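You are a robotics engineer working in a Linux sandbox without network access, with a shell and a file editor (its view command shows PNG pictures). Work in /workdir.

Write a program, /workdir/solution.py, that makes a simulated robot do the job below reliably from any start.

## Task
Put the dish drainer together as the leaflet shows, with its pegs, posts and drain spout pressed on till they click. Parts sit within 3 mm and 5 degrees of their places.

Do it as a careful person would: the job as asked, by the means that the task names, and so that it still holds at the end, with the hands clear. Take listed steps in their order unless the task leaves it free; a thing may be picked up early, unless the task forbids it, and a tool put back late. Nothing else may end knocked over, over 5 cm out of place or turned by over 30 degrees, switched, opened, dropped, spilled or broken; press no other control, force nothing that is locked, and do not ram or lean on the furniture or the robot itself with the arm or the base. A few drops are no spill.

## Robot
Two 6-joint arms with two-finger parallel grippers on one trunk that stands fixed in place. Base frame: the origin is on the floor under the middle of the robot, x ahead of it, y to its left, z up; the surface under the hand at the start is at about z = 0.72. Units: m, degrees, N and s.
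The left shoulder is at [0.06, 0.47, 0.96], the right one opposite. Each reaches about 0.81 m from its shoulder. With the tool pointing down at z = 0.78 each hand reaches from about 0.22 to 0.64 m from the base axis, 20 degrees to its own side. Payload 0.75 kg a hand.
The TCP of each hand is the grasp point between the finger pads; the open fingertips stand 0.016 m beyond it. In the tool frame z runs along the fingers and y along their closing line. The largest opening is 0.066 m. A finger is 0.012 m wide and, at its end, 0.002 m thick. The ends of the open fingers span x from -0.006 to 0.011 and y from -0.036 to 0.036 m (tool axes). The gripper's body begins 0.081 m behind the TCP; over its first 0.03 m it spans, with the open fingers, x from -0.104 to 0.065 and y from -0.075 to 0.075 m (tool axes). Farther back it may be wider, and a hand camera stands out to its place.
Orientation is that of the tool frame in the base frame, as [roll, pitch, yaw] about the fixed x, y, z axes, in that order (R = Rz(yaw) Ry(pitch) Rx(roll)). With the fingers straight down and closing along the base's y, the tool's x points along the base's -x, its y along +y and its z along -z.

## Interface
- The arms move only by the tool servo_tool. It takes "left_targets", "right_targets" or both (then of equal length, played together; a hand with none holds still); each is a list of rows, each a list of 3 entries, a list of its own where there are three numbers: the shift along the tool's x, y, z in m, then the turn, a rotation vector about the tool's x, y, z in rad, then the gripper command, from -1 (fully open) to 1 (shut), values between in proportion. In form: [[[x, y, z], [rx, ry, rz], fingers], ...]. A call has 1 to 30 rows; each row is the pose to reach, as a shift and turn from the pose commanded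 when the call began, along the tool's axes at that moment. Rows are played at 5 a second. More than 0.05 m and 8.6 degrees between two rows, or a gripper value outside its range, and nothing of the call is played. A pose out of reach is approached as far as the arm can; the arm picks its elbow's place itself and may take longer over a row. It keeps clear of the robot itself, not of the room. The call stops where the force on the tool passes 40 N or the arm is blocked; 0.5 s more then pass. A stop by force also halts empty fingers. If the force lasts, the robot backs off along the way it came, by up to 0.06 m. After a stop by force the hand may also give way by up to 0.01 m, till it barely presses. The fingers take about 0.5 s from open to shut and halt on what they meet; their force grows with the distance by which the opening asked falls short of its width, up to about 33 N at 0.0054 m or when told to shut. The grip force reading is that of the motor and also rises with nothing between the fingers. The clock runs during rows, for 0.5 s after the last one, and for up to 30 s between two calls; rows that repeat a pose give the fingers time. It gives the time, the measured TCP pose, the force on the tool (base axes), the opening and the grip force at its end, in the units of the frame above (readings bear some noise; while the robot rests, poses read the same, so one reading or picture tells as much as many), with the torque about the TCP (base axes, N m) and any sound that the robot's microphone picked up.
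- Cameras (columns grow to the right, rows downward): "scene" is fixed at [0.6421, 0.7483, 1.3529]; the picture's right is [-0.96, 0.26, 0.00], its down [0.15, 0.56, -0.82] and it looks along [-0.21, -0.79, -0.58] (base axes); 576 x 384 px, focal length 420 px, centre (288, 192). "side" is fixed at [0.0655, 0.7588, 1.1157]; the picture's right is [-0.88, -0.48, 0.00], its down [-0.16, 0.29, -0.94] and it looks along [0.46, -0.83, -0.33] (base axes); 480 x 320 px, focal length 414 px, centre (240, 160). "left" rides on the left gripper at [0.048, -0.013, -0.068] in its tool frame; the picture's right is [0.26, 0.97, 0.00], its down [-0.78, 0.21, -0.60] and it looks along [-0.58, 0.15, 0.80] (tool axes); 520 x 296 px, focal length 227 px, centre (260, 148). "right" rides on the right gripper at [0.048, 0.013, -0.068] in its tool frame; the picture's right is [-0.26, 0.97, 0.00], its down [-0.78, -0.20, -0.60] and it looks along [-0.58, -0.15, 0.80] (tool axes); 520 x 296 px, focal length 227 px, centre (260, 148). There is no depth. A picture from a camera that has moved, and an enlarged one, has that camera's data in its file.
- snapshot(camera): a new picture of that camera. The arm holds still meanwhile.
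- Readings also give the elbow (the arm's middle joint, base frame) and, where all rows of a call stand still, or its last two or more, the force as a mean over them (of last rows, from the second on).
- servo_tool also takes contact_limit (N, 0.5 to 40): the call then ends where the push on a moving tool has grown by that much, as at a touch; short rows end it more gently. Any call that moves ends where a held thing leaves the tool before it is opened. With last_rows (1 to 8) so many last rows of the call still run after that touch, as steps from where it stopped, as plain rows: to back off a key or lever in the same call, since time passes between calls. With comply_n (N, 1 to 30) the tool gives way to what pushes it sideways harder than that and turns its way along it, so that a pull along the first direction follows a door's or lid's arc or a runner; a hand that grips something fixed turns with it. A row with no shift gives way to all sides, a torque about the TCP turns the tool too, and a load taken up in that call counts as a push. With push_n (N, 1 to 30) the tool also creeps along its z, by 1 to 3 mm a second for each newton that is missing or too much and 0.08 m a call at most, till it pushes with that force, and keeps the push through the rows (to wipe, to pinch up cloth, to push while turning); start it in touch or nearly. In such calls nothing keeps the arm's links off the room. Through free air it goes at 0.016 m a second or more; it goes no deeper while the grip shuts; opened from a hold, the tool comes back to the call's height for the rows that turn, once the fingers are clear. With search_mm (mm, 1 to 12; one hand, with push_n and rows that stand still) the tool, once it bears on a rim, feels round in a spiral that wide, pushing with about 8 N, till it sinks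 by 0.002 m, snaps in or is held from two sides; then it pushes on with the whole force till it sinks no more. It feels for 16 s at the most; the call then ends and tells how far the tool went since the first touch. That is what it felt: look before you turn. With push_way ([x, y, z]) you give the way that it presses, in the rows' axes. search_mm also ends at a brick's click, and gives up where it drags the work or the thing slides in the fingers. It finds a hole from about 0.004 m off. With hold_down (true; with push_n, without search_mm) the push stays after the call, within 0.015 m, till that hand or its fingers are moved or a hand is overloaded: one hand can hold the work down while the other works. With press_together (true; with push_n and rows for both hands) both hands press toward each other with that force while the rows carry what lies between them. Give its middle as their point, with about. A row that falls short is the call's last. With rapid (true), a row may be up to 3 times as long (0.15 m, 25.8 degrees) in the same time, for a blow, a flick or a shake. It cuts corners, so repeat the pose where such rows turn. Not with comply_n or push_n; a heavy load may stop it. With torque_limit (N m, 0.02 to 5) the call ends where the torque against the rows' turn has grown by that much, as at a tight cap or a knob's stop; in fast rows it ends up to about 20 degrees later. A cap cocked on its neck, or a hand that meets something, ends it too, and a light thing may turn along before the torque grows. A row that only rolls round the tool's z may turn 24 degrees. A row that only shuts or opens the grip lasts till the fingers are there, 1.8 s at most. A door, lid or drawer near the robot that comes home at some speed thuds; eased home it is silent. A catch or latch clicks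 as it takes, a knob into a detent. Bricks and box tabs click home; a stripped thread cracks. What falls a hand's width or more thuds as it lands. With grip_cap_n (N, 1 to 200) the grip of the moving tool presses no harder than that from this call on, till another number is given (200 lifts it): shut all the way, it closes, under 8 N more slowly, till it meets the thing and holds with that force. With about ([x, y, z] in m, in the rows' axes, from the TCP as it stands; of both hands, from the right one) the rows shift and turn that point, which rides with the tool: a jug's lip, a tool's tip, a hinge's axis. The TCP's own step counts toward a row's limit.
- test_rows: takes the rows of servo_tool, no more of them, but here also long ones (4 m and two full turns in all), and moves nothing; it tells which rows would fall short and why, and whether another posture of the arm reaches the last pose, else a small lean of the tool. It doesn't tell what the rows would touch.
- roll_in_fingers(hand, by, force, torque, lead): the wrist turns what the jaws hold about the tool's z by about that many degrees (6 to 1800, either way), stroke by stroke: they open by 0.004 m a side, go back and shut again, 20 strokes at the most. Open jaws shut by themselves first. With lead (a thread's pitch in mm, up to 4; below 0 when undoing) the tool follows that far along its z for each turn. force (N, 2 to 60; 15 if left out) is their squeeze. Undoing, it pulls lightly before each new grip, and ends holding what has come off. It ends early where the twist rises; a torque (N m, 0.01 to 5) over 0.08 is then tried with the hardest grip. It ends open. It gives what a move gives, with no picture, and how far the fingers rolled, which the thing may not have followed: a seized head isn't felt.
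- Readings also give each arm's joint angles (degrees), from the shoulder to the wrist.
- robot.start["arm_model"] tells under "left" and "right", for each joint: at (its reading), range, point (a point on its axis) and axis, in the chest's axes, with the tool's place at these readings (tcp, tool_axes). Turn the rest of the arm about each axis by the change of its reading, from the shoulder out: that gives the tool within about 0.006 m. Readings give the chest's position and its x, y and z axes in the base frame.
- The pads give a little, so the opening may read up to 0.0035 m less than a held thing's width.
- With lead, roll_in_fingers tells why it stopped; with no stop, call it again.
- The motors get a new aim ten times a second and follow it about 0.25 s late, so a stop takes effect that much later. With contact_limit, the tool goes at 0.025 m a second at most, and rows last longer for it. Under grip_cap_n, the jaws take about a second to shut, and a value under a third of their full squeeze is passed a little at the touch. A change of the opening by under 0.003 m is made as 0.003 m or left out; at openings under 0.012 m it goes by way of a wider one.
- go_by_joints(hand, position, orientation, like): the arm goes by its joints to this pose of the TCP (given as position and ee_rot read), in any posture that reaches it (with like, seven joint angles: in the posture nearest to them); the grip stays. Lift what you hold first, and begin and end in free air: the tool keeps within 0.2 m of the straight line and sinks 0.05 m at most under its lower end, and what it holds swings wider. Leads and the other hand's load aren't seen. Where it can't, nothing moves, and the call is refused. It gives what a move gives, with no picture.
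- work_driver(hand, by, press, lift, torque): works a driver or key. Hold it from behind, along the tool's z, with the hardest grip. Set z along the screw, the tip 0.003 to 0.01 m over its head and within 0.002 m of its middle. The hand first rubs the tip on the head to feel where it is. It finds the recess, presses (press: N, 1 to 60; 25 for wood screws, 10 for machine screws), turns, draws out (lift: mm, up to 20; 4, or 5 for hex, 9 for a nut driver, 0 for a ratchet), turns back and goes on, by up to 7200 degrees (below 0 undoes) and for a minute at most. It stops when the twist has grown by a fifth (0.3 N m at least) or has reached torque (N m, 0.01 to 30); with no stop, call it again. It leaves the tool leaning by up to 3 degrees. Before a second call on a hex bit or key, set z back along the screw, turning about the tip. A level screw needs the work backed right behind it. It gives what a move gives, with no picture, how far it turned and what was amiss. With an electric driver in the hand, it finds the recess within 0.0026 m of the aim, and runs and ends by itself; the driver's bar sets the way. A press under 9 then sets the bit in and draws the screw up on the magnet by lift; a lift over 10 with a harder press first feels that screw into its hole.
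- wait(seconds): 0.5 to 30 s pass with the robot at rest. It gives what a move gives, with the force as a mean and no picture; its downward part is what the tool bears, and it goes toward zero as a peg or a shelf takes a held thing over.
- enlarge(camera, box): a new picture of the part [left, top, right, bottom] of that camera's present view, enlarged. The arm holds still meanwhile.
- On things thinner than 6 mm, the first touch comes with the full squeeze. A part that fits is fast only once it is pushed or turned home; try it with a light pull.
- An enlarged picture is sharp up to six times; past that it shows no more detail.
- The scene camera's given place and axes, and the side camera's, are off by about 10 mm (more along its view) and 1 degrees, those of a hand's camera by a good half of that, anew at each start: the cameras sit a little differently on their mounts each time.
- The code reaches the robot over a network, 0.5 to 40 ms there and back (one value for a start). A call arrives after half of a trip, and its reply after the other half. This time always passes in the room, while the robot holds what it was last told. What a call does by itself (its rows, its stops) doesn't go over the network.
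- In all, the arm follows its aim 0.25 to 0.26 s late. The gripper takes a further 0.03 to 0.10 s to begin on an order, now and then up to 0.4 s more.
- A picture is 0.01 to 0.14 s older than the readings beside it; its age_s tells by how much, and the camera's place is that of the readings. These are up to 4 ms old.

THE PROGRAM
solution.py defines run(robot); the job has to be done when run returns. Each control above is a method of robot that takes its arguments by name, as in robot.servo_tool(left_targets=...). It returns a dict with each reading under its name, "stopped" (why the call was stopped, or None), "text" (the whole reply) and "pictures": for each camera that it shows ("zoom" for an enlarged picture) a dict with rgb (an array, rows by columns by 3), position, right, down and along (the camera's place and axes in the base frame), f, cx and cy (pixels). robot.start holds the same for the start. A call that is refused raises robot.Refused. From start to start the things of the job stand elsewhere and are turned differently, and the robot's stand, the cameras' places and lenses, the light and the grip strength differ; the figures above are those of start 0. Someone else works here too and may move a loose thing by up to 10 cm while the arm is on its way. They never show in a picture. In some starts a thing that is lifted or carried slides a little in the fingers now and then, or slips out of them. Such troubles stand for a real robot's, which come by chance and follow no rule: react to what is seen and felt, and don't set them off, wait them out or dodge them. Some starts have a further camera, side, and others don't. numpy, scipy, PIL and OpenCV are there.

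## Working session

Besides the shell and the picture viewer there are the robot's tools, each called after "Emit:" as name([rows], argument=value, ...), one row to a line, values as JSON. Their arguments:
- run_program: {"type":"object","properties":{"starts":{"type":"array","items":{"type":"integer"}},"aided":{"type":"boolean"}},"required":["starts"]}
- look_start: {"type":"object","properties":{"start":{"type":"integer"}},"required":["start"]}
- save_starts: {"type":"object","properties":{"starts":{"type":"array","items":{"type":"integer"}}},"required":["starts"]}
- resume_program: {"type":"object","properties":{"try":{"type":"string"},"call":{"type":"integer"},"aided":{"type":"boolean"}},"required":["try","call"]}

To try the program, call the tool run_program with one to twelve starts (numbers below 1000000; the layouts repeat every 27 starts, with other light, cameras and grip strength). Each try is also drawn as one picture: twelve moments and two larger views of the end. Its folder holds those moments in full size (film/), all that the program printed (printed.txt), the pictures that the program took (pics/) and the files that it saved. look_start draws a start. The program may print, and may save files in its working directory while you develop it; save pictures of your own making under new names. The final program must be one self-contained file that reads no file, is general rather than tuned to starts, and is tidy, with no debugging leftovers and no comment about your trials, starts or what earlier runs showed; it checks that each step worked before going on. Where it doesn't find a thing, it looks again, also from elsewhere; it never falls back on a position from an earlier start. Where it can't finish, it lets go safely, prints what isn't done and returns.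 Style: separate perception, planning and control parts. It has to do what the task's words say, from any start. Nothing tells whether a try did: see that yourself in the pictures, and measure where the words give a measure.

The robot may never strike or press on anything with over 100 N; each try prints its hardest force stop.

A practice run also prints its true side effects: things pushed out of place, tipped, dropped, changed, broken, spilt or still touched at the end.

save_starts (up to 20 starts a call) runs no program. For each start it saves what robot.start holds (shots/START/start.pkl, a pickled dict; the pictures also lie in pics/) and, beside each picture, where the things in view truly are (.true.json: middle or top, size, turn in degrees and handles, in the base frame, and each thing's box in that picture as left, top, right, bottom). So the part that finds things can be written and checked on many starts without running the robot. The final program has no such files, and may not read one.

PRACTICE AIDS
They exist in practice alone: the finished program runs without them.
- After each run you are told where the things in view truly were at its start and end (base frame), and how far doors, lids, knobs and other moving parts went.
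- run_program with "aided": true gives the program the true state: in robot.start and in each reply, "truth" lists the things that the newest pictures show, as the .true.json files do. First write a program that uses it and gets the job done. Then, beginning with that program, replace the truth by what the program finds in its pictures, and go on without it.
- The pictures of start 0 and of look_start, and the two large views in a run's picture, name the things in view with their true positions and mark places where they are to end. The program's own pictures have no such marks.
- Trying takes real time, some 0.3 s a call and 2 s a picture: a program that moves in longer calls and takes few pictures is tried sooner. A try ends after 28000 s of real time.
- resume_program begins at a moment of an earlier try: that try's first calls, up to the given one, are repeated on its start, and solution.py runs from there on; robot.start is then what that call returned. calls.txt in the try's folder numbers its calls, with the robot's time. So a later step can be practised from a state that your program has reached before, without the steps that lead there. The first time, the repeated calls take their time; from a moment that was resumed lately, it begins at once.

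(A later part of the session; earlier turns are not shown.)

View /workdir/tmp/m.png

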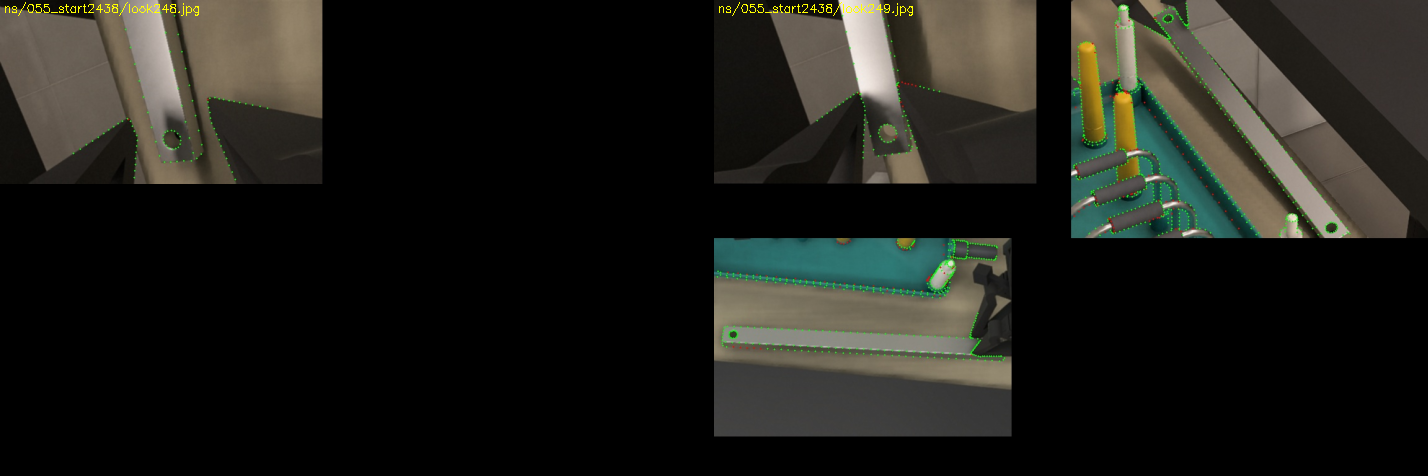

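```bash
cd /workdir && ls && wc -l src/* && cat build.sh
```

```text
__pycache__
build.sh
exp
pics
runs
shots
solution.py
src
start0
tmp
   110 src/a_geom.py
    48 src/b_arm.py
   146 src/c_shape.py
   220 src/d_models.py
   130 src/e_belief.py
   184 src/f_vision.py
   128 src/fa_find.py
   261 src/g_scene.py
    77 src/j_parts.py
   341 src/k_plan.py
   131 src/m_control.py
   334 src/n_skill.py
   312 src/p_task.py
  2422 total
#!/bin/bash
# build.sh [experiment [python line]]  -> solution.py ; always refreshes tmp/lib.py
cd /workdir; export LC_ALL=C; cat src/*.py exp/dev.py > tmp/lib.py
if [ -n "$1" ]; then cat tmp/lib.py exp/$1.py > solution.py; echo "$2" >> solution.py; else cat src/*.py | grep -v '^ *say(' > solution.py; fi
python3 -m py_compile solution.py
```

```bash
cd /workdir && cat src/j_parts.py && cat src/k_plan.py
```

```text
# =============================================================================
# Planning, 1: how each kind of part may be held, and where it belongs.
# =============================================================================

FINGERTIP = np.array([3 * MM, 0, 15.55 * MM, 1])
WRIST = np.array([0, 0, -HAND, 1])


def grasps(point, closing, width, cost=0.0, beyond=10, tilts=range(0, 360, 10)):
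    """All ways to close along a line on a point (mm), with the fingertips so far beyond it."""
    return [(pose(np.multiply(point, MM), turn_onto(Y, closing) @ rot(Y * tilt * DEG))
             @ pose(beyond * MM * Z - FINGERTIP[:3]), width * MM, cost) for tilt in tilts]


def rail_grasps(underside, width, cost):
    """Across the rail anywhere along it, also askew, with the fingertips just clear of what it lies on."""
    for along, roll, tilt in itertools.product(range(-147, 148, 21), range(-25, 26, 5), range(-60, 61, 10)):
        height = max(4 - abs(roll) / 6, 1.2) + (width / 2 + 2.2) * abs(math.sin(roll * DEG)) + 4.5 * abs(math.sin(tilt * DEG))
        tips = underside @ pose((along * MM, 0, height * MM), rot(X * roll * DEG) @ rot(Y * (180 + tilt) * DEG))
        yield tips @ pose(-FINGERTIP[:3]), width * MM, cost + (along / 70) ** 2 + (roll / 8) ** 2


class Kind:
    """turns: how many turns about its z look alike; mouth: how far from home it meets its seat (mm);
    tips: what has to find its way in (mm); clicks: whether it has to be pressed on."""

    def __init__(self, turns, mouth, tips, clicks, *families):
        self.turns = np.array([flat_pose(0, 0, 0, 2 * math.pi * k / turns) for k in range(turns)])
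        self.mouth, self.tips, self.clicks = mouth * MM, np.array(tips) * MM, clicks
        self.grasps, self.widths, self.costs = map(np.array, zip(*itertools.chain(*families)))

    def nearest(self, home, T):
        """Of the poses that look like home, the one nearest to T."""
        return max(home @ self.turns, key=lambda turned: turned[:3, 0] @ T[:3, 0])

    def entered(self, offset):
        """Whether a part that stands so to its home has found its way in."""
        tips = apply(offset, self.tips) - self.tips
        return np.abs(tips[:, :2]).max() < 4 * MM and tips[:, 2].max() < self.mouth - 1.5 * MM and offset[2, 2] > 0.95


KINDS = {
    "tray": Kind(1, 0, [], False, *(grasps((NIPPLE[0] + aside, 158.4, 29), sign * Y, 2.6, abs(aside) / 10, 5)
                                    for aside in (-15, 0, 15) for sign in SIGNS)),
    "hoop": Kind(2, 16.7, [(45, 0, 0), (-45, 0, 0)], False,
                 *(grasps((0, 0, 88), rot(X * roll * DEG) @ Y, 11.8, beyond=8) for roll in range(-90, 91, 10)),
                 *(grasps((0, 0, 88), rot(X * roll * DEG) @ Y, 11.8, 4, 3) for roll in (-90, -75, 75, 90)),
                 *(grasps((sign * 31, 0, 86.4), Y, 5.8, 4, 5) for sign in SIGNS),
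                 *(grasps((sign * 45, 0, 55), closing, 5.8, 4, 6) for sign in SIGNS for closing in (X, Y))),
    "peg": Kind(24, 13.8, [(0, 0, 0)], True, grasps((0, 0, 88), Y, 15, 0.3), grasps((0, 0, 72), Y, 16),
                grasps((0, 0, 42), Y, 18, 0.3), *(grasps((0, 0, height), Y, 17, 4, 4.5) for height in (80, 55, 25))),
    "cup": Kind(2, 12.3, [(28, 28, 0), (-28, 28, 0), (28, -28, 0), (-28, -28, 0)], False,
                *(grasps(np.cross(Z, across) * aside + Z * height, across, 56, abs(aside) / 20 + abs(height - 58) / 40)
                  for across in (X, Y) for aside in (-13, 0, 13) for height in (62, 45, 25))),
    "divider": Kind(2, 68.5, [(0, 24, 0), (0, -24, 0)], False, grasps((0, 0, 84), X, 11.3, beyond=7),
                    grasps((0, 0, 83), Y, 26.8, 1, 3),
                    *(grasps((0, aside, height), X, 3.7, 0.5, 7) for aside in (-14, 14) for height in (62, 44))),
    "spout": Kind(24, 13.6, [(0, 0, 0)], True, grasps((0, 0, 30), Y, 16.6, 0, 6), grasps((0, 0, 30), Y, 16.6, 1, 3),
                  grasps((0, 0, 41), Y, 16.6, 1, 6), grasps((0, 0, 8), Y, 20.7, 1, 6),
                  *(grasps((0, 0, 24.85), sign * Z, 49.7, 3, 4, [0]) for sign in SIGNS)),
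    "post": Kind(24, 14.4, [(0, 0, 0)], True, grasps((0, 0, 80), Y, 8.2, 0, 6),
                 *(grasps((0, 0, height), Y, 16, 3) for height in (60, 45, 24))),
    "rail": Kind(2, 16.3, [(145, 0, 0), (-145, 0, 0)], False, rail_grasps(pose(), 19.6, 0),
                 rail_grasps(pose((0, -9.8 * MM, 6.25 * MM), turn_onto(Z, Y)), 12.5, 8)),
}


# The leaflet's steps: the kind of part, what it goes onto, and its seats there.
STEPS = (("hoop", "tray", [seat(0, y, TRAY_FLOOR) for y in HOOP_ROWS]),
         ("peg", "tray", [seat(x, y, 21) for x, y in PEG_STUDS]),
         ("cup", "tray", [seat(*CUP_FRAME[:2], TRAY_FLOOR)]),
         ("divider", "cup", [seat(0, 0, 3)]),
         ("spout", "tray", [pose(NIPPLE * MM, turn_onto(Z, -Y))]),
         ("post", "tray", [seat(x, y, 34.2) for x, y in CORNERS]),
         ("rail", "tray", [seat(x, 0, 104.1, math.pi / 2) for x in (90, -90)]))


# =============================================================================
# Planning, 2: grasps, handovers, places to watch from, and routes.
# =============================================================================

Hold = collections.namedtuple("Hold", "arm grasp width")
Plan = collections.namedtuple("Plan", "cost first meeting second seat")
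NO_PLAN = Plan(math.inf, None, None, None, None)

LOWEST, HIGHEST = np.array([-150, -90, 19, -160, 10, -168]) * DEG, np.array([150, 68.5, 165, 160, 120, 168]) * DEG
EASY_LOW, EASY_HIGH = np.array([-120, -50, 50, -90, 30, -140]) * DEG, np.array([120, 61, 140, 90, 100, 140]) * DEG
PRESSING = np.array([0, 4, 0, 0, 0, 0]) * DEG
BENCH_LENGTH, BENCH_BEHIND = 1.44, 0.47
LIFT = 35 * MM
HOVER = 20 * MM
BEARABLE = 8  # Beyond this cost it may pay to pass a part to the other hand.


def strain(angles):
    """How awkward postures are: endless near a joint's end, a straight elbow or a straight wrist."""
    share = np.maximum((EASY_LOW - angles) / (EASY_LOW - LOWEST), (angles - EASY_HIGH) / (HIGHEST - EASY_HIGH))
    return np.where(share <= 1, (1, 1.5, 8, 1, 2, 1) * share.clip(0) ** 2, np.inf).sum(-1)


def tightness(gap, least, ample):
    return math.inf if gap < least * MM else 2 * max((ample * MM - gap) / ((ample - least) * MM), 0) ** 2


def cheapest(guesses, extra, patience=40):
    """The index at which guess + extra(index) is least, and that sum. Extras are dear, and never negative."""
    best, least = None, math.inf
    for flat in np.argsort(guesses, axis=None)[:20000]:
        index = np.unravel_index(flat, guesses.shape)
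        patience -= best is not None
        if guesses[index] >= least or patience < 0:
            break
        cost = guesses[index] + extra(*index)
        if cost < least:
            best, least = index, cost
    return best, least


def feasible(guesses, best, most=150):
    """The most promising grasps among those that there is room for."""
    order = np.argsort(guesses)[:np.isfinite(guesses).sum()]
    return np.fromiter(itertools.islice((k for k in order if best(k)[1] < math.inf), most), int)


@functools.lru_cache(maxsize=None)
def finger_solids(opening):
    return solids_of([Thing("finger", pose(Y * opening / 2)), Thing("thumb", pose(-Y * opening / 2))])


def opening_for(width):
    return min(width + (13 if width > 6 * MM else 10) * MM, WIDEST)


def backed(tools, widths, share=1.0):
    """Tool poses drawn back from their grasps, till the fingers are well clear of things that wide."""
    poses = tools.copy()
    poses[..., :3, 3] -= share * np.maximum(35 * MM, widths)[..., None] * tools[..., :3, 2]
    return poses


class Planner:
    def __init__(self, scene):
        self.scene = scene
        self.caution = 1.0  # The share of its usual room that the palm has to keep.

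    def gap(self, solids, obstacles, limit):
        """How far solids keep from the obstacles, from the table and from its far edges, where walls may be."""
        tray, top = self.scene.first("tray"), self.scene.table.pose[2, 3]
        x, y, length = (0.4, 0, 1.24) if tray in self.scene.missing else (*tray.middle[:2], BENCH_LENGTH)
        low, high = solids.wire.min(0), solids.wire.max(0)
        return min(low[2] - top, x + BENCH_BEHIND - high[0], length / 2 - max(high[1] - y, y - low[1]), solids.gap(obstacles, limit))

    def crowding(self, arm, tool, width, obstacles, part, reserve):
        """How tight it is for the open hand at a grasp and on its way there."""
        fingers, palm = finger_solids(opening_for(width)), SHAPES[arm.side + " palm"].solids
        cost = sum(tightness((solids.wire @ tool[2, :3]).min() + tool[2, 3] - self.scene.table.pose[2, 3], least, ample)
                   for solids, least, ample in ((finger_solids(width), 0, 2), (palm, 7, 22)))
        # The robot keeps the hand off its own platform by where it reads it to be.
        read, platform = SHOULDERS[arm.side] @ tool_pose(arm.angles_for(tool) + reserve), self.scene.platform.shape.solids
        for solids, place, others, least, ample in (
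                (palm, tool, platform, 0, 6), (palm, read, platform, -2, 4), (palm, tool, obstacles, 5 * self.caution, 22),
                (fingers, tool, obstacles, 1, 6), (palm, tool, part, 6, 12), (fingers, tool, part, 1.5, 3),
                (fingers, backed(tool, width, 0.5), obstacles, 1.5, 6),
                (palm, backed(tool, width), obstacles, 7 * self.caution, 15)):
            if cost < math.inf:
                cost += tightness(solids.moved(place).gap(others, ample * MM), least, ample)
        return cost

    def options(self, arm, part, at, way, holds, widths, reserve=0.0):
        """For each grasp, what it costs to have the part at a pose and to move it out along a way: a guess,
        and a function that gives the best turn of the part and what the things around add to the guess."""
        turns = KINDS[part.kind].turns
        tools = at @ turns[:, None] @ holds
        tilt = np.arccos(-tools[..., 2, 2].clip(-1, 1))
        costs = strain(arm.angles_for(tools) + reserve) + np.where(tilt < 82 * DEG, (tilt / (50 * DEG)) ** 2, np.inf)
        costs += 0.3 * strain(arm.angles_for(pose(way) @ tools)) + 0.1 * strain(arm.angles_for(backed(tools, widths)))
        obstacles = solids_of(self.scene.obstacles(part)).near(at[:3, 3], 0.45)
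        own, guesses = part.shape.solids.moved(at), costs.min(0)

        @functools.lru_cache(maxsize=None)
        def best(k):
            index, cost = cheapest(costs[:, k], lambda i: self.crowding(arm, tools[i, k], widths[k], obstacles, own, reserve))
            return turns[index or 0], cost - guesses[k]
        return guesses, best

    def plan(self, part, home, way, placers, at=None, bearable=BEARABLE):
        """How to get a part home, coming in against a way: with one hand, or else from one hand to the other.
        With 'at', as if the part lay there."""
        kind, arms = KINDS[part.kind], self.scene.arms
        holds, widths, costs = kind.grasps, kind.widths, kind.costs
        holder = next((arm for arm in arms if arm.held is part), None)
        if holder and at is None:
            holds, widths, costs = np.r_[holds, [inv(part.local)]], np.r_[widths, holder.width], np.r_[costs, 0]
            takes = {holder: (np.r_[np.full(len(kind.costs), np.inf), 0], lambda k: (pose(), 0.0))}
        else:
            takes = {arm: self.options(arm, part, part.pose if at is None else at, Z * LIFT, holds, widths) for arm in arms}
        reserve = PRESSING * kind.clicks * home[2, 2]
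        puts = {arm: self.options(arm, part, home, way, holds, widths, reserve) for arm in placers}

        def single(arm):
            (take, taking), (put, putting) = takes[arm], puts[arm]
            index, cost = cheapest(take + put + costs, lambda k: taking(k)[1] + putting(k)[1], 100)
            if index is None:
                return NO_PLAN
            turn = taking(*index)[0]
            return Plan(cost, Hold(arm, turn @ holds[index], widths[index]), None, None, home @ putting(*index)[0] @ inv(turn))

        def double(giver):
            taker = self.scene.other(giver)
            (take, taking), (put, putting) = takes[giver], puts[taker]
            firsts, seconds = (feasible(guesses + costs, best) for guesses, best in (takes[giver], puts[taker]))
            one, two = holds[firsts], kind.turns[:, None] @ holds[seconds]
            tips, wrists = (np.linalg.norm((one @ point)[:, None, None] - two @ point, axis=-1) for point in (FINGERTIP, WRIST))
            guesses = 4 + (1.5 - tips / 0.03).clip(0) + (3 - wrists / 0.13).clip(0)
            guesses += (take + costs)[firsts, None, None] + (put + costs)[seconds]
            guesses[(wrists < 0.25) | (tips < 18 * MM)] = np.inf

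            def meeting(a, t, b):
                return self.meeting(Hold(giver, one[a], widths[firsts[a]]), Hold(taker, two[t, b], widths[seconds[b]]))

            def extra(a, t, b):
                cost = taking(firsts[a])[1] + putting(seconds[b])[1]
                return cost + meeting(a, t, b)[1] if cost < math.inf else cost

            index, cost = cheapest(guesses, extra, 200)
            if index is None:
                return NO_PLAN
            a, t, b = index
            turn = taking(firsts[a])[0]
            return Plan(cost, Hold(giver, turn @ one[a], widths[firsts[a]]), meeting(*index)[0] @ inv(turn),
                        Hold(taker, turn @ two[t, b], widths[seconds[b]]),
                        home @ putting(seconds[b])[0] @ inv(turn @ kind.turns[t]))

        plans = [NO_PLAN] + [single(arm) for arm in takes if arm in puts]
        if min(plan.cost for plan in plans) >= bearable:
            plans += [double(arm) for arm in takes if self.scene.other(arm) in puts]
        return min(plans, key=lambda plan: plan.cost)

    def free_spots(self, part, rests):
        """Poses in which the part could lie on the table with room around it, in groups, the best first."""
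        others = [thing for thing in self.scene.things if thing is not part]
        obstacles, middles = solids_of(others), np.array([thing.middle for thing in others])
        feet = obstacles.wire[:, :2]
        low, high = np.maximum(middles.min(0)[:2], (0.29, -1)), feet.max(0) - 0.03
        spots = np.mgrid[low[0]:high[0]:0.02, feet[:, 1].min() + 0.03:high[1]:0.02].reshape(2, -1).T
        reach = cdist(spots, [shoulder[:2, 3] for shoulder in SHOULDERS.values()]).min(1)
        merits = cdist(spots, feet).min(1).clip(0, 0.09) - 0.3 * (reach - 0.45).clip(0) - 0.1 * cdist(spots, [part.middle[:2]])[:, 0]
        for _ in range(6):
            spot = spots[merits.argmax()]
            merits[cdist(spots, [spot])[:, 0] < 0.1] = -np.inf
            for rest in rests:
                poses = [flat_pose(*spot, self.scene.table.pose[2, 3], yaw * DEG) @ rest for yaw in range(0, 360, 30)]
                yield [T for T in poses if part.shape.solids.moved(T).gap(obstacles, 0.02) > 0.015]

    def stopover(self, part, *onward):
        """How to lay the part on the table; if a home, a way and placers follow, so that it can go on there.
        As a last resort it is set down as it hangs from the hand, and may tip over."""
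        holds = [Hold(arm, inv(part.local), arm.width) for arm in self.scene.arms if arm.held is part]
        if not (hold := holds[0] if holds else self.any_hold(part)):
            return NO_PLAN
        hanging = [shifted(rests_of(part, [-hold.grasp[:3, 2]])[0], Z * height) for height in (0, 10 * MM)]
        for poses in itertools.chain(self.free_spots(part, rests_of(part)[:2]), self.free_spots(part, hanging)):
            plans = [self.plan(part, T, Z * LIFT, self.scene.arms) for T in poses]
            index, _ = cheapest(np.array([plan.cost for plan in plans]),
                                lambda k: self.plan(part, *onward, at=poses[k]).cost if onward else 0)
            if index:
                return plans[index[0]]
        return NO_PLAN

    def hindrance(self, part, at, way, arms):
        """What it costs at the least to hold the part at a pose."""
        kind = KINDS[part.kind]
        choices = (self.options(arm, part, at, way, kind.grasps, kind.widths) for arm in arms)
        return min((cheapest(guesses + kind.costs, lambda k: best(k)[1])[1] for guesses, best in choices), default=math.inf)

    def tray_shift(self, part, home, way, placers):
        """A hold on the tray's end, and a short way to slide that end which makes room at the part and its home."""
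        scene, tray = self.scene, self.scene.first("tray")
        hold, family, choices = self.any_hold(tray), scene.family(tray), [(math.inf, None)]
        for bearing in range(0, 360, 45) if hold else ():
            step = rot(Z * bearing * DEG) @ X * 28 * MM
            move = tray.pose @ flat_pose(step[0] / 2, step[1], 0, -step[0] / TRAY_LENGTH) @ inv(tray.pose)
            with scene.belief.on_trial():
                scene.attach(tray, scene.table, move @ tray.pose, SLACK)
                if solids_of(family).gap(solids_of(scene.obstacles(*family)), 10 * MM) > 5 * MM:
                    roundabout = 20 + self.hindrance(part, part.pose, Z * LIFT, scene.arms)
                    roundabout += self.hindrance(part, move @ home, way, placers)
                    cost = min(self.plan(part, move @ home, way, placers).cost, roundabout)
                    choices.append((cost, (hold, tray.pose[:3, :3] @ step)))
        return min(choices, key=lambda choice: choice[0])[1]

    def hold(self, arm, thing):
        """The best way for an arm to hold a thing where it is."""
        kind = KINDS[thing.kind]
        guesses, best = self.options(arm, thing, thing.pose, np.zeros(3), kind.grasps, kind.widths)
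        index, _ = cheapest(guesses + kind.costs, lambda k: best(k)[1])
        return index and Hold(arm, best(*index)[0] @ kind.grasps[index], kind.widths[index])

    def any_hold(self, thing):
        return next(filter(None, (self.hold(arm, thing) for arm in self.scene.arms if not arm.held)), None)

    def meeting(self, first, second):
        """A pose of the part in the air at which both hands can hold it, and its cost."""
        hands = [[finger_solids(opening_for(hold.width)).moved(hold.grasp), SHAPES[hold.arm.side + " palm"].solids.moved(hold.grasp)]
                 for hold in (first, second)]
        shut = finger_solids(first.width).moved(first.grasp)
        cost = tightness(shut.gap(finger_solids(second.width).moved(second.grasp), 20 * MM), 9, 20)
        if cost < math.inf:
            cost += tightness(Solids.join(hands[0]).gap(Solids.join(hands[1]), 15 * MM), 9, 15)
            cost += tightness(hands[0][1].gap(hands[1][1], 45 * MM), 25, 45)
        if cost == math.inf:
            return None, cost
        across = ((second.grasp - first.grasp) @ WRIST)[:3]
        level = turn_onto(across, second.arm.base.pose[:3, 3] - first.arm.base.pose[:3, 3])
        middle = (first.grasp[:3, 3] + second.grasp[:3, 3]) / 2
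        poses = MEETING_POSES @ pose(-level @ middle, level)
        poses[:, 2, 3] += self.scene.table.pose[2, 3]
        costs = np.zeros(len(poses))
        for hold in (first, second):
            tools = poses @ hold.grasp
            costs += strain(hold.arm.angles_for(tools)) + 0.3 * strain(hold.arm.angles_for(backed(tools, hold.width)))
            costs += np.where(tools[:, 2, 2] < 0.15, (1 + tools[:, 2, 2]) ** 2, np.inf)
        return poses[costs.argmin()], cost + costs.min()

    def moving_solids(self, arm, angles):
        tool, forearm = arm.tool_at(angles), arm.base.pose @ link_frames(angles + arm.joints.offsets)[2]
        riders = [thing for thing in self.scene.scenery() if thing.parent is arm.tool]
        return Solids.join([thing.shape.solids.moved(tool @ thing.local) for thing in riders]
                           + [SHAPES["forearm"].solids.moved(forearm)])

    def obstacles(self, arm):
        return solids_of(self.scene.obstacles(arm.held) + self.scene.other(arm).body)

    def rest(self, arm):
        """A posture out of the way, on the arm's own side."""
        return np.array([math.copysign(10, -arm.base.pose[1, 3]), -25, 115, 0, 70, 0]) * DEG

    def route(self, arm, goal, clearance):
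        """Postures that lead the arm to a goal, clear of everything by so many millimetres, or None."""
        obstacles, ends = self.obstacles(arm), (arm.angles, goal)
        tools = [arm.tool_at(angles) for angles in ends]
        gaps = [self.gap(self.moving_solids(arm, angles), obstacles, 40 * MM) for angles in ends]

        def raised(angles, tool):
            inward = unit((arm.base.pose - tool)[:3, 3] * (1, 1, 0))
            shifts = [(Z + inward * share) * height for height in (0.04, 0.08, 0.12, 0.17) for share in (0, 0.4)]
            postures = [arm.angles_for(shifted(tool, shift)) for shift in shifts + [-0.06 * tool[:3, 2]]]
            return [angles] + [posture for posture in postures if strain(posture) < math.inf]

        @functools.lru_cache(maxsize=None)
        def risk(a, b):
            count = int(norm(np.subtract(b, a) * (0.6, 0.6, 0.45, 0.25, 0.3, 0.15)) / 0.015 + 0.99)
            total = 0.0
            for angles in np.linspace(a, b, count + 1)[1:]:
                place = arm.tool_at(angles)[:3, 3]
                allowed = min(gap - 2 * MM + 0.1 * norm(place - tool[:3, 3]) for gap, tool in zip(gaps, tools))
                gap = self.gap(self.moving_solids(arm, angles), obstacles, 40 * MM)
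                total += 0.1 * tightness(gap, min(clearance, allowed / MM - 0.2 * abs(allowed / MM)), 40)
                if total == math.inf:
                    break
            return total

        middle = np.mean(ends, 0)
        detours = ([], [middle - np.array([0, 15, 0, 0, 0, 0]) * DEG], [np.r_[self.rest(arm)[:3], middle[3:]]])
        routes = [[ends[0], out] + detour + [back, goal]
                  for out in raised(ends[0], tools[0]) for detour in detours for back in raised(goal, tools[1])]
        lengths = np.array([np.linalg.norm(np.diff(route, axis=0) * (1, 1, 1, 0.5, 0.5, 0.3), axis=1).sum() for route in routes])

        def route_risk(k):
            total, stops = 0.0, list(map(tuple, routes[k]))
            for n in [0, -2] + list(range(1, len(stops) - 2)):
                total += risk(stops[n], stops[n + 1]) if total < math.inf else 0
            return total

        index, _ = cheapest(lengths, route_risk, 12)
        return index and routes[index[0]][1:]

    def viewpoint(self, arm, points, busy=(), steep=35 * DEG, shun=(), height=0.0):
        """A posture from which the arm's camera sees the points, clear of the other arm in its busy postures,
        and from another side than the lines of sight that are to be shunned."""
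        other, middle = self.scene.other(arm), points.mean(0)
        eye = arm.camera.local[:3, 3]
        aim = pose(rotation=turn_onto(np.array([0.012, 0, 0.012]) - eye, Z)) @ pose(-eye)
        nearest = max(0.17, 2.0 * np.linalg.norm(points - middle, axis=1).max())
        ranges = np.repeat(nearest + np.array([0, 0.05, 0.11, 0.19, 0.3]), len(VIEW_TURNS))
        sights = np.tile(VIEW_TURNS, (5, 1, 1))
        lines = sights[:, :3, 2]
        sights[:, :3, 3] = middle - lines * ranges[:, None]
        postures = arm.angles_for(sights @ aim)
        guesses = strain(postures) + 6 * ranges + ((np.arcsin(-lines[:, 2]) - steep) / (30 * DEG)) ** 2
        guesses += np.nan_to_num(np.linalg.norm(postures - arm.angles, axis=1)) * 0.3
        guesses[(sights @ aim)[:, 2, 3] < self.scene.table.pose[2, 3] + height] = np.inf
        for line in shun:
            guesses += 1.5 * (lines @ unit(line)) ** 4
        hands = [self.moving_solids(other, angles) for angles in busy]
        things = [solids_of(self.scene.obstacles(arm.held, other.held))]
        blinds, obstacles = Solids.join(things + hands[-1:]), Solids.join([self.obstacles(arm)] + hands)

        @functools.lru_cache(maxsize=None)
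        def hidden(place):
            rays = points - place
            return np.mean((1 - blinds.cast(np.array(place), rays)[0]) * np.linalg.norm(rays, axis=1) > 22 * MM)

        def extra(k):
            cost = 5 * hidden(tuple(sights[k, :3, 3].round(4)))
            return cost + tightness(self.gap(self.moving_solids(arm, postures[k]), obstacles, 55 * MM), 30, 55)

        index, _ = cheapest(guesses, extra, 120)
        return None if index is None else postures[index]


MEETING_POSES = np.array([pose((x, y, 0.21), rot(Z * yaw * DEG) @ rot(X * lean * DEG) @ rot(Y * roll * DEG))
                          for x in (0.38, 0.46) for y in (-0.05, 0.05) for yaw in (-25, 0, 25) for lean in (-20, 0, 20)
                          for roll in range(0, 360, 20)])
VIEW_TURNS = np.array([pose(rotation=rot(Z * yaw * DEG) @ rot(Y * (90 + dip) * DEG) @ rot(Z * roll * DEG))
                       for yaw in range(0, 360, 15) for dip in (15, 27, 40, 55, 72) for roll in range(0, 360, 45)])
```

```bash
cd /workdir && cat src/p_task.py
```

```text
# =============================================================================
# Control, 3: looking round the table, and the job step by step.
# =============================================================================

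LOOKOUTS = [(spot, 0.2, steep) for steep in (65, 45)
            for spot in ((0.47, 0), (0.42, 0.34), (0.5, -0.34), (0.7, 0), (0.28, -0.15), (0.28, 0.15), (0.66, 0.42),
                         (0.66, -0.42), (0.32, 0.55), (0.32, -0.55))]
OVER_LEAFLET, OVER_PARTS = 0.31, 0.18


def guesses_for(thing, centre, radius, anyhow):
    """Sets of poses in which to look for a thing in a patch, the likeliest first, each with its freedom."""
    loose = thing.kind in SIDES_UP
    if anyhow and norm((thing.middle - centre)[:2]) < radius:
        near = scattered(np.tile(thing.pose, (GUESSES // 3, 1, 1)), thing.shape.middle, spread(10, 10) * (FREE if loose else LEVEL))
        yield (np.r_[near, tumbled(thing.shape, near, centre[2], (0, 15))], FREE) if loose else (near, LEVEL)
    lying = strewn(rests_of(thing)[:None if anyhow else 1], centre, radius)
    yield lying, LEVEL
    for tips in ((4, 15), (30, 90)) if anyhow and loose else ():
        yield tumbled(thing.shape, lying, centre[2], tips), FREE


class Lookout:
    def __init__(self, hands):
        self.hands, self.scene = hands, hands.scene
        self.given_up = []

    def face(self, points, steep, lines):
        """Turns the free hands' cameras on some points, along other lines of sight than those listed so far."""
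        middle, height = points.mean(0), OVER_LEAFLET if self.scene.first("leaflet") in self.scene.missing else OVER_PARTS
        for arm in sorted(self.scene.arms, key=lambda arm: norm(arm.base.pose[:3, 3] - middle)):
            with contextlib.suppress(Trouble):
                if arm.held:
                    self.hands.rest(arm)
                else:
                    self.hands.watch(arm, points, steep=steep * DEG, shun=lines, height=height)
                    lines.append(middle - arm.camera.pose[:3, 3])

    def photograph(self, spot, radius, steep):
        """The centre of a patch of the table, and pictures of it."""
        centre = np.r_[spot[:2], self.scene.table.pose[2, 3]]
        patch = np.mgrid[-1:1:7j, -1:1:7j, 1:3:2j].reshape(3, -1).T * (radius, radius, 0.02)
        self.face(centre + 0.7 * patch, steep, [])
        pictures = self.scene.pictures(centre + 1.3 * patch)
        self.scene.fit(pictures, 0.03)
        return centre, pictures

    def take_bearings(self, spot, radius, steep):
        """Finds the tray with any one camera. Looking at it from several sides then brings them all into line.
        Tells whether that has worked."""
        scene, tray, lines = self.scene, self.scene.first("tray"), []
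        centre, pictures = self.photograph(spot, radius, steep)
        if not any(scene.find(tray, strewn(rests_of(tray), centre, radius), LEVEL, [picture]) for picture in pictures):
            return False
        useful = set(SHOULDERS)
        for steep in (None, 40, 75, 50):
            if steep:
                self.face(tray.points()[::20], steep, lines)
            useful.update(name for name in scene.cameras if scene.align(name, tray))
        if not all(scene.sees_fingers(arm) for arm in scene.arms):
            scene.lose(tray)
            return False
        scene.cameras = {name: camera for name, camera in scene.cameras.items() if name in useful}
        return True

    def wanted(self):
        return [thing for thing in self.scene.kit if thing in self.scene.missing and thing not in self.given_up]

    def scan(self, spot, radius, steep, anyhow):
        """Searches a patch of the table for what is missing: standing as usual, or else lying anyhow."""
        centre, pictures = self.photograph(spot, radius, steep)
        absent = []
        for thing in self.wanted():
            if thing.kind not in absent and not any(self.scene.find(thing, *guesses, pictures)
                                                    for guesses in guesses_for(thing, centre, radius, anyhow)):
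                absent.append(thing.kind)

    def survey(self):
        outset = self.scene.belief.saved()
        for view in LOOKOUTS:
            if self.take_bearings(*view):
                break
            self.scene.belief.restore(outset)
            self.scene.move("wait", seconds=0.5)
        else:
            raise Trouble("the tray isn't to be found")
        for view in LOOKOUTS:
            if self.wanted():
                self.scan(*view, anyhow=False)

    def seek(self):
        """Looks for lost things: near where they were, from several sides, and then everywhere."""
        spots = [thing.middle for thing in self.wanted() if thing.local[:2, 3].any()]
        spots += [thing.taken_at for thing in self.wanted() if thing.taken_at is not None]
        views = [(spot, radius, steep) for radius, steep in ((0.11, 65), (0.2, 65), (0.07, 40), (0.11, 80)) for spot in spots]
        for view in views + LOOKOUTS:
            if self.wanted():
                self.scan(*view, anyhow=True)
        self.given_up += self.wanted()

    def check(self):
        """Makes sure that nothing has been moved meanwhile."""
        scene = self.scene
        matches = scene.fit(scene.pictures(np.vstack([thing.points()[::5] for thing in scene.things])), 0.03)
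        for thing in scene.things:
            family = scene.family(thing)
            merit = support(matches, family)
            doubted = thing.parent is scene.table if merit is None else merit < CONVINCING
            if doubted and family[-1].kind in KINDS and thing in scene.things:
                with contextlib.suppress(Trouble):
                    self.look_closer(thing)
        self.seek()

    def look_closer(self, thing):
        for arm in self.scene.arms:
            if arm.held is thing:
                around = apply(arm.tool.pose, 0.06 * np.r_[np.eye(3), -np.eye(3)] + 0.02 * Z)
                self.hands.watch(self.scene.other(arm), around, shun=[DICE.normal(size=3)])
        self.hands.confirm(thing)


class Place:
    """A seat that the leaflet shows."""

    def __init__(self, scene, kind, base, seat):
        self.scene, self.kind, self.base, self.seat = scene, kind, scene.first(base), seat
        self.tries, self.presses, self.clicked = 0, 0, False

    @property
    def home(self):
        return self.base.pose @ self.seat

    def offset(self, part):
        return inv(KINDS[self.kind].nearest(self.home, part.pose)) @ part.pose

    @property
    def part(self):
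        """The part that has entered this seat, if any."""
        return next((thing for thing in self.scene.things
                     if thing.kind == self.kind and KINDS[self.kind].entered(self.offset(thing))), None)

    def claim(self):
        """A part that was lost from sight and has turned up in this seat rides with the base again."""
        if (part := self.part) and part.parent is self.scene.table and self.base in self.scene.things:
            self.scene.attach(part, self.base, part.pose, spread(0.5, 1))

    def done(self):
        """Whether a part sits well; after several tries, whether it is within the job's bounds at all.
        A click may go unheard, so a part that stays home after two full presses counts as fast, too."""
        if not (part := self.part) or part.parent is not self.base:
            return False
        if KINDS[self.kind].clicks and (self.clicked or self.presses < 2):
            return self.clicked
        offset, share = self.offset(part), 0.72 if self.tries < 6 else 0.9
        shift = norm(apply(offset, part.shape.middle) - part.shape.middle)
        turn = angle_between(offset[:3, 2], Z) if len(KINDS[self.kind].turns) > 4 else norm(rotvec(offset))
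        return shift < share * 3 * MM and turn < share * 5 * DEG


class Job:
    MOST_TRIES = 10

    def __init__(self, robot):
        self.scene = Scene(robot)
        self.planner = Planner(self.scene)
        self.hands = Hands(self.scene, self.planner)
        self.lookout = Lookout(self.hands)
        self.places = [Place(self.scene, kind, base, seat) for kind, base, seats in STEPS for seat in seats]

    def held(self):
        return [arm.held for arm in self.scene.arms if arm.held]

    def spares(self, kind):
        used = [place.part for place in self.places]
        return [thing for thing in self.scene.things if thing.kind == kind and thing not in used]

    def goal(self, place):
        """The home, the way to it and the arms that may do it: for a level push the other one holds the tray."""
        axis = place.home[:3, 2]
        placers = [arm for arm in self.scene.arms if axis[2] > 0.5 or self.planner.hold(self.scene.other(arm), place.base)]
        return place.home, axis * (KINDS[place.kind].mouth + HOVER), placers

    def fetch(self, part, plan, goal):
        """Gets the part into the hand that is to put it. Gives the pose to put it in."""
        for _ in range(4):
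            passed = part in self.held()
            if passed and not plan.second:
                return plan.seat
            if passed:
                self.hands.hand_over(part, plan)
                plan = plan._replace(first=plan.second, second=None)
            else:
                self.hands.take(part, plan.first)
                self.hands.lift(part)
            revised = self.planner.plan(part, *goal, bearable=math.inf if passed else BEARABLE)
            plan = revised if revised.first else plan
            self.hands.check_hold(part, plan.first)
        raise Trouble(f"the {part.kind} doesn't come to lie right in the hand")

    def move_aside(self, part, *onward):
        """Lays a part on the table where it can go on from. Tells whether there is such a place."""
        plan = self.planner.stopover(part, *onward)
        if plan.first:
            self.hands.lay_down(part, self.fetch(part, plan, (plan.seat, Z * LIFT, self.scene.arms)))
        return bool(plan.first)

    def rearrange(self, part, goal):
        """Moves a part that can't be brought home as things lie, or else the tray.
        Failing both, takes a closer look at the part and makes do with less room from now on."""
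        if self.move_aside(part, *goal) or (self.held() and self.move_aside(part)):
            return
        if not (shift := goal and self.planner.tray_shift(part, *goal)):
            self.planner.caution *= 0.6
            self.lookout.face(part.points()[::5], 65, [DICE.normal(size=3)])
            self.hands.confirm(part)
            raise Trouble(f"there is no way to handle the {part.kind}")
        self.hands.drag(self.scene.first("tray"), *shift)

    def fill(self, place):
        goal, entered = self.goal(place), place.part
        afresh = place.tries % 4 == 0 and not entered
        if not entered:
            place.presses, place.clicked = 0, False
        if self.held() and (afresh or self.held()[0].kind != place.kind):
            return self.rearrange(self.held()[0], ())
        parts = [entered] if entered else self.held() or self.spares(place.kind)
        if not parts or place.base not in self.scene.things:
            if place.tries <= 2:
                self.lookout.given_up.clear()
            raise Trouble(f"the {place.base.kind if parts else place.kind} isn't to be found")
        part, plan = min(((part, self.planner.plan(part, *goal)) for part in parts),
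                         key=lambda choice: choice[1].cost + norm(choice[0].middle - place.home[:3, 3]))
        if entered and not plan.first:
            raise Trouble(f"there is no room to set the {part.kind} right")
        if not plan.first:
            return self.rearrange(part, goal)
        base = place.base.pose
        if entered and not self.held():
            self.hands.take(part, plan.first)
        target = KINDS[place.kind].nearest(goal[0], part.pose) if entered else self.fetch(part, plan, goal)
        fitting = Fitting(self.hands, part, place.base, inv(base) @ target)
        try:
            fitting.run()
        finally:
            place.clicked |= fitting.clicked()
            place.presses += fitting.pressed
        self.planner.caution = 1.0
        self.hands.confirm(part)

    def inspect(self):
        """Looks over the finished work from close by."""
        tray = self.scene.first("tray")
        for arm in self.scene.arms:
            self.hands.watch(arm, tray.points()[::20] + Z * 0.04, steep=45 * DEG, height=0.16)
        for thing in self.scene.family(tray):
            self.hands.confirm(thing)

    def heed_pops(self):
        """A pop tells that something has come off. Whatever stands proud then has to be pressed on anew."""
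        if "pop" in self.scene.sounds and not self.held():
            self.inspect()
            self.scene.sounds.clear()
            for place in self.places:
                if place.part and place.offset(place.part)[2, 3] > 0.8 * MM:
                    place.presses, place.clicked = 0, False

    def next_place(self):
        """The first place that is empty, or whose part can be set right now."""
        for place in self.places:
            if not (part := place.part):
                return place if place.tries < self.MOST_TRIES else None
            if place.tries < 2 * self.MOST_TRIES and not place.done() and self.held() in ([], [part]):
                return place

    def work(self):
        self.lookout.survey()
        for _ in range(self.MOST_TRIES * len(self.places)):
            try:
                self.lookout.check()
                for place in self.places:
                    place.claim()
                self.heed_pops()
                if not (place := self.next_place()):
                    return
                place.tries += 1
                self.fill(place)
                if all(place.done() for place in self.places):
                    self.inspect()
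            except Trouble as trouble:
                print(f"Trying again: {trouble}")
                self.hands.recover()

    def finish(self):
        for part in self.held():
            with contextlib.suppress(Trouble):
                self.move_aside(part)
        for arm in self.scene.arms:
            with contextlib.suppress(Trouble):
                self.hands.rest(arm)
        left = [place.kind for place in self.places if not place.done()]
        print("Not done: " + ", ".join(left) if left else "The drainer is put together.")


def run(robot):
    job = Job(robot)
    try:
        job.work()
    except Trouble as trouble:
        print(f"Giving up: {trouble}")
    job.finish()
```

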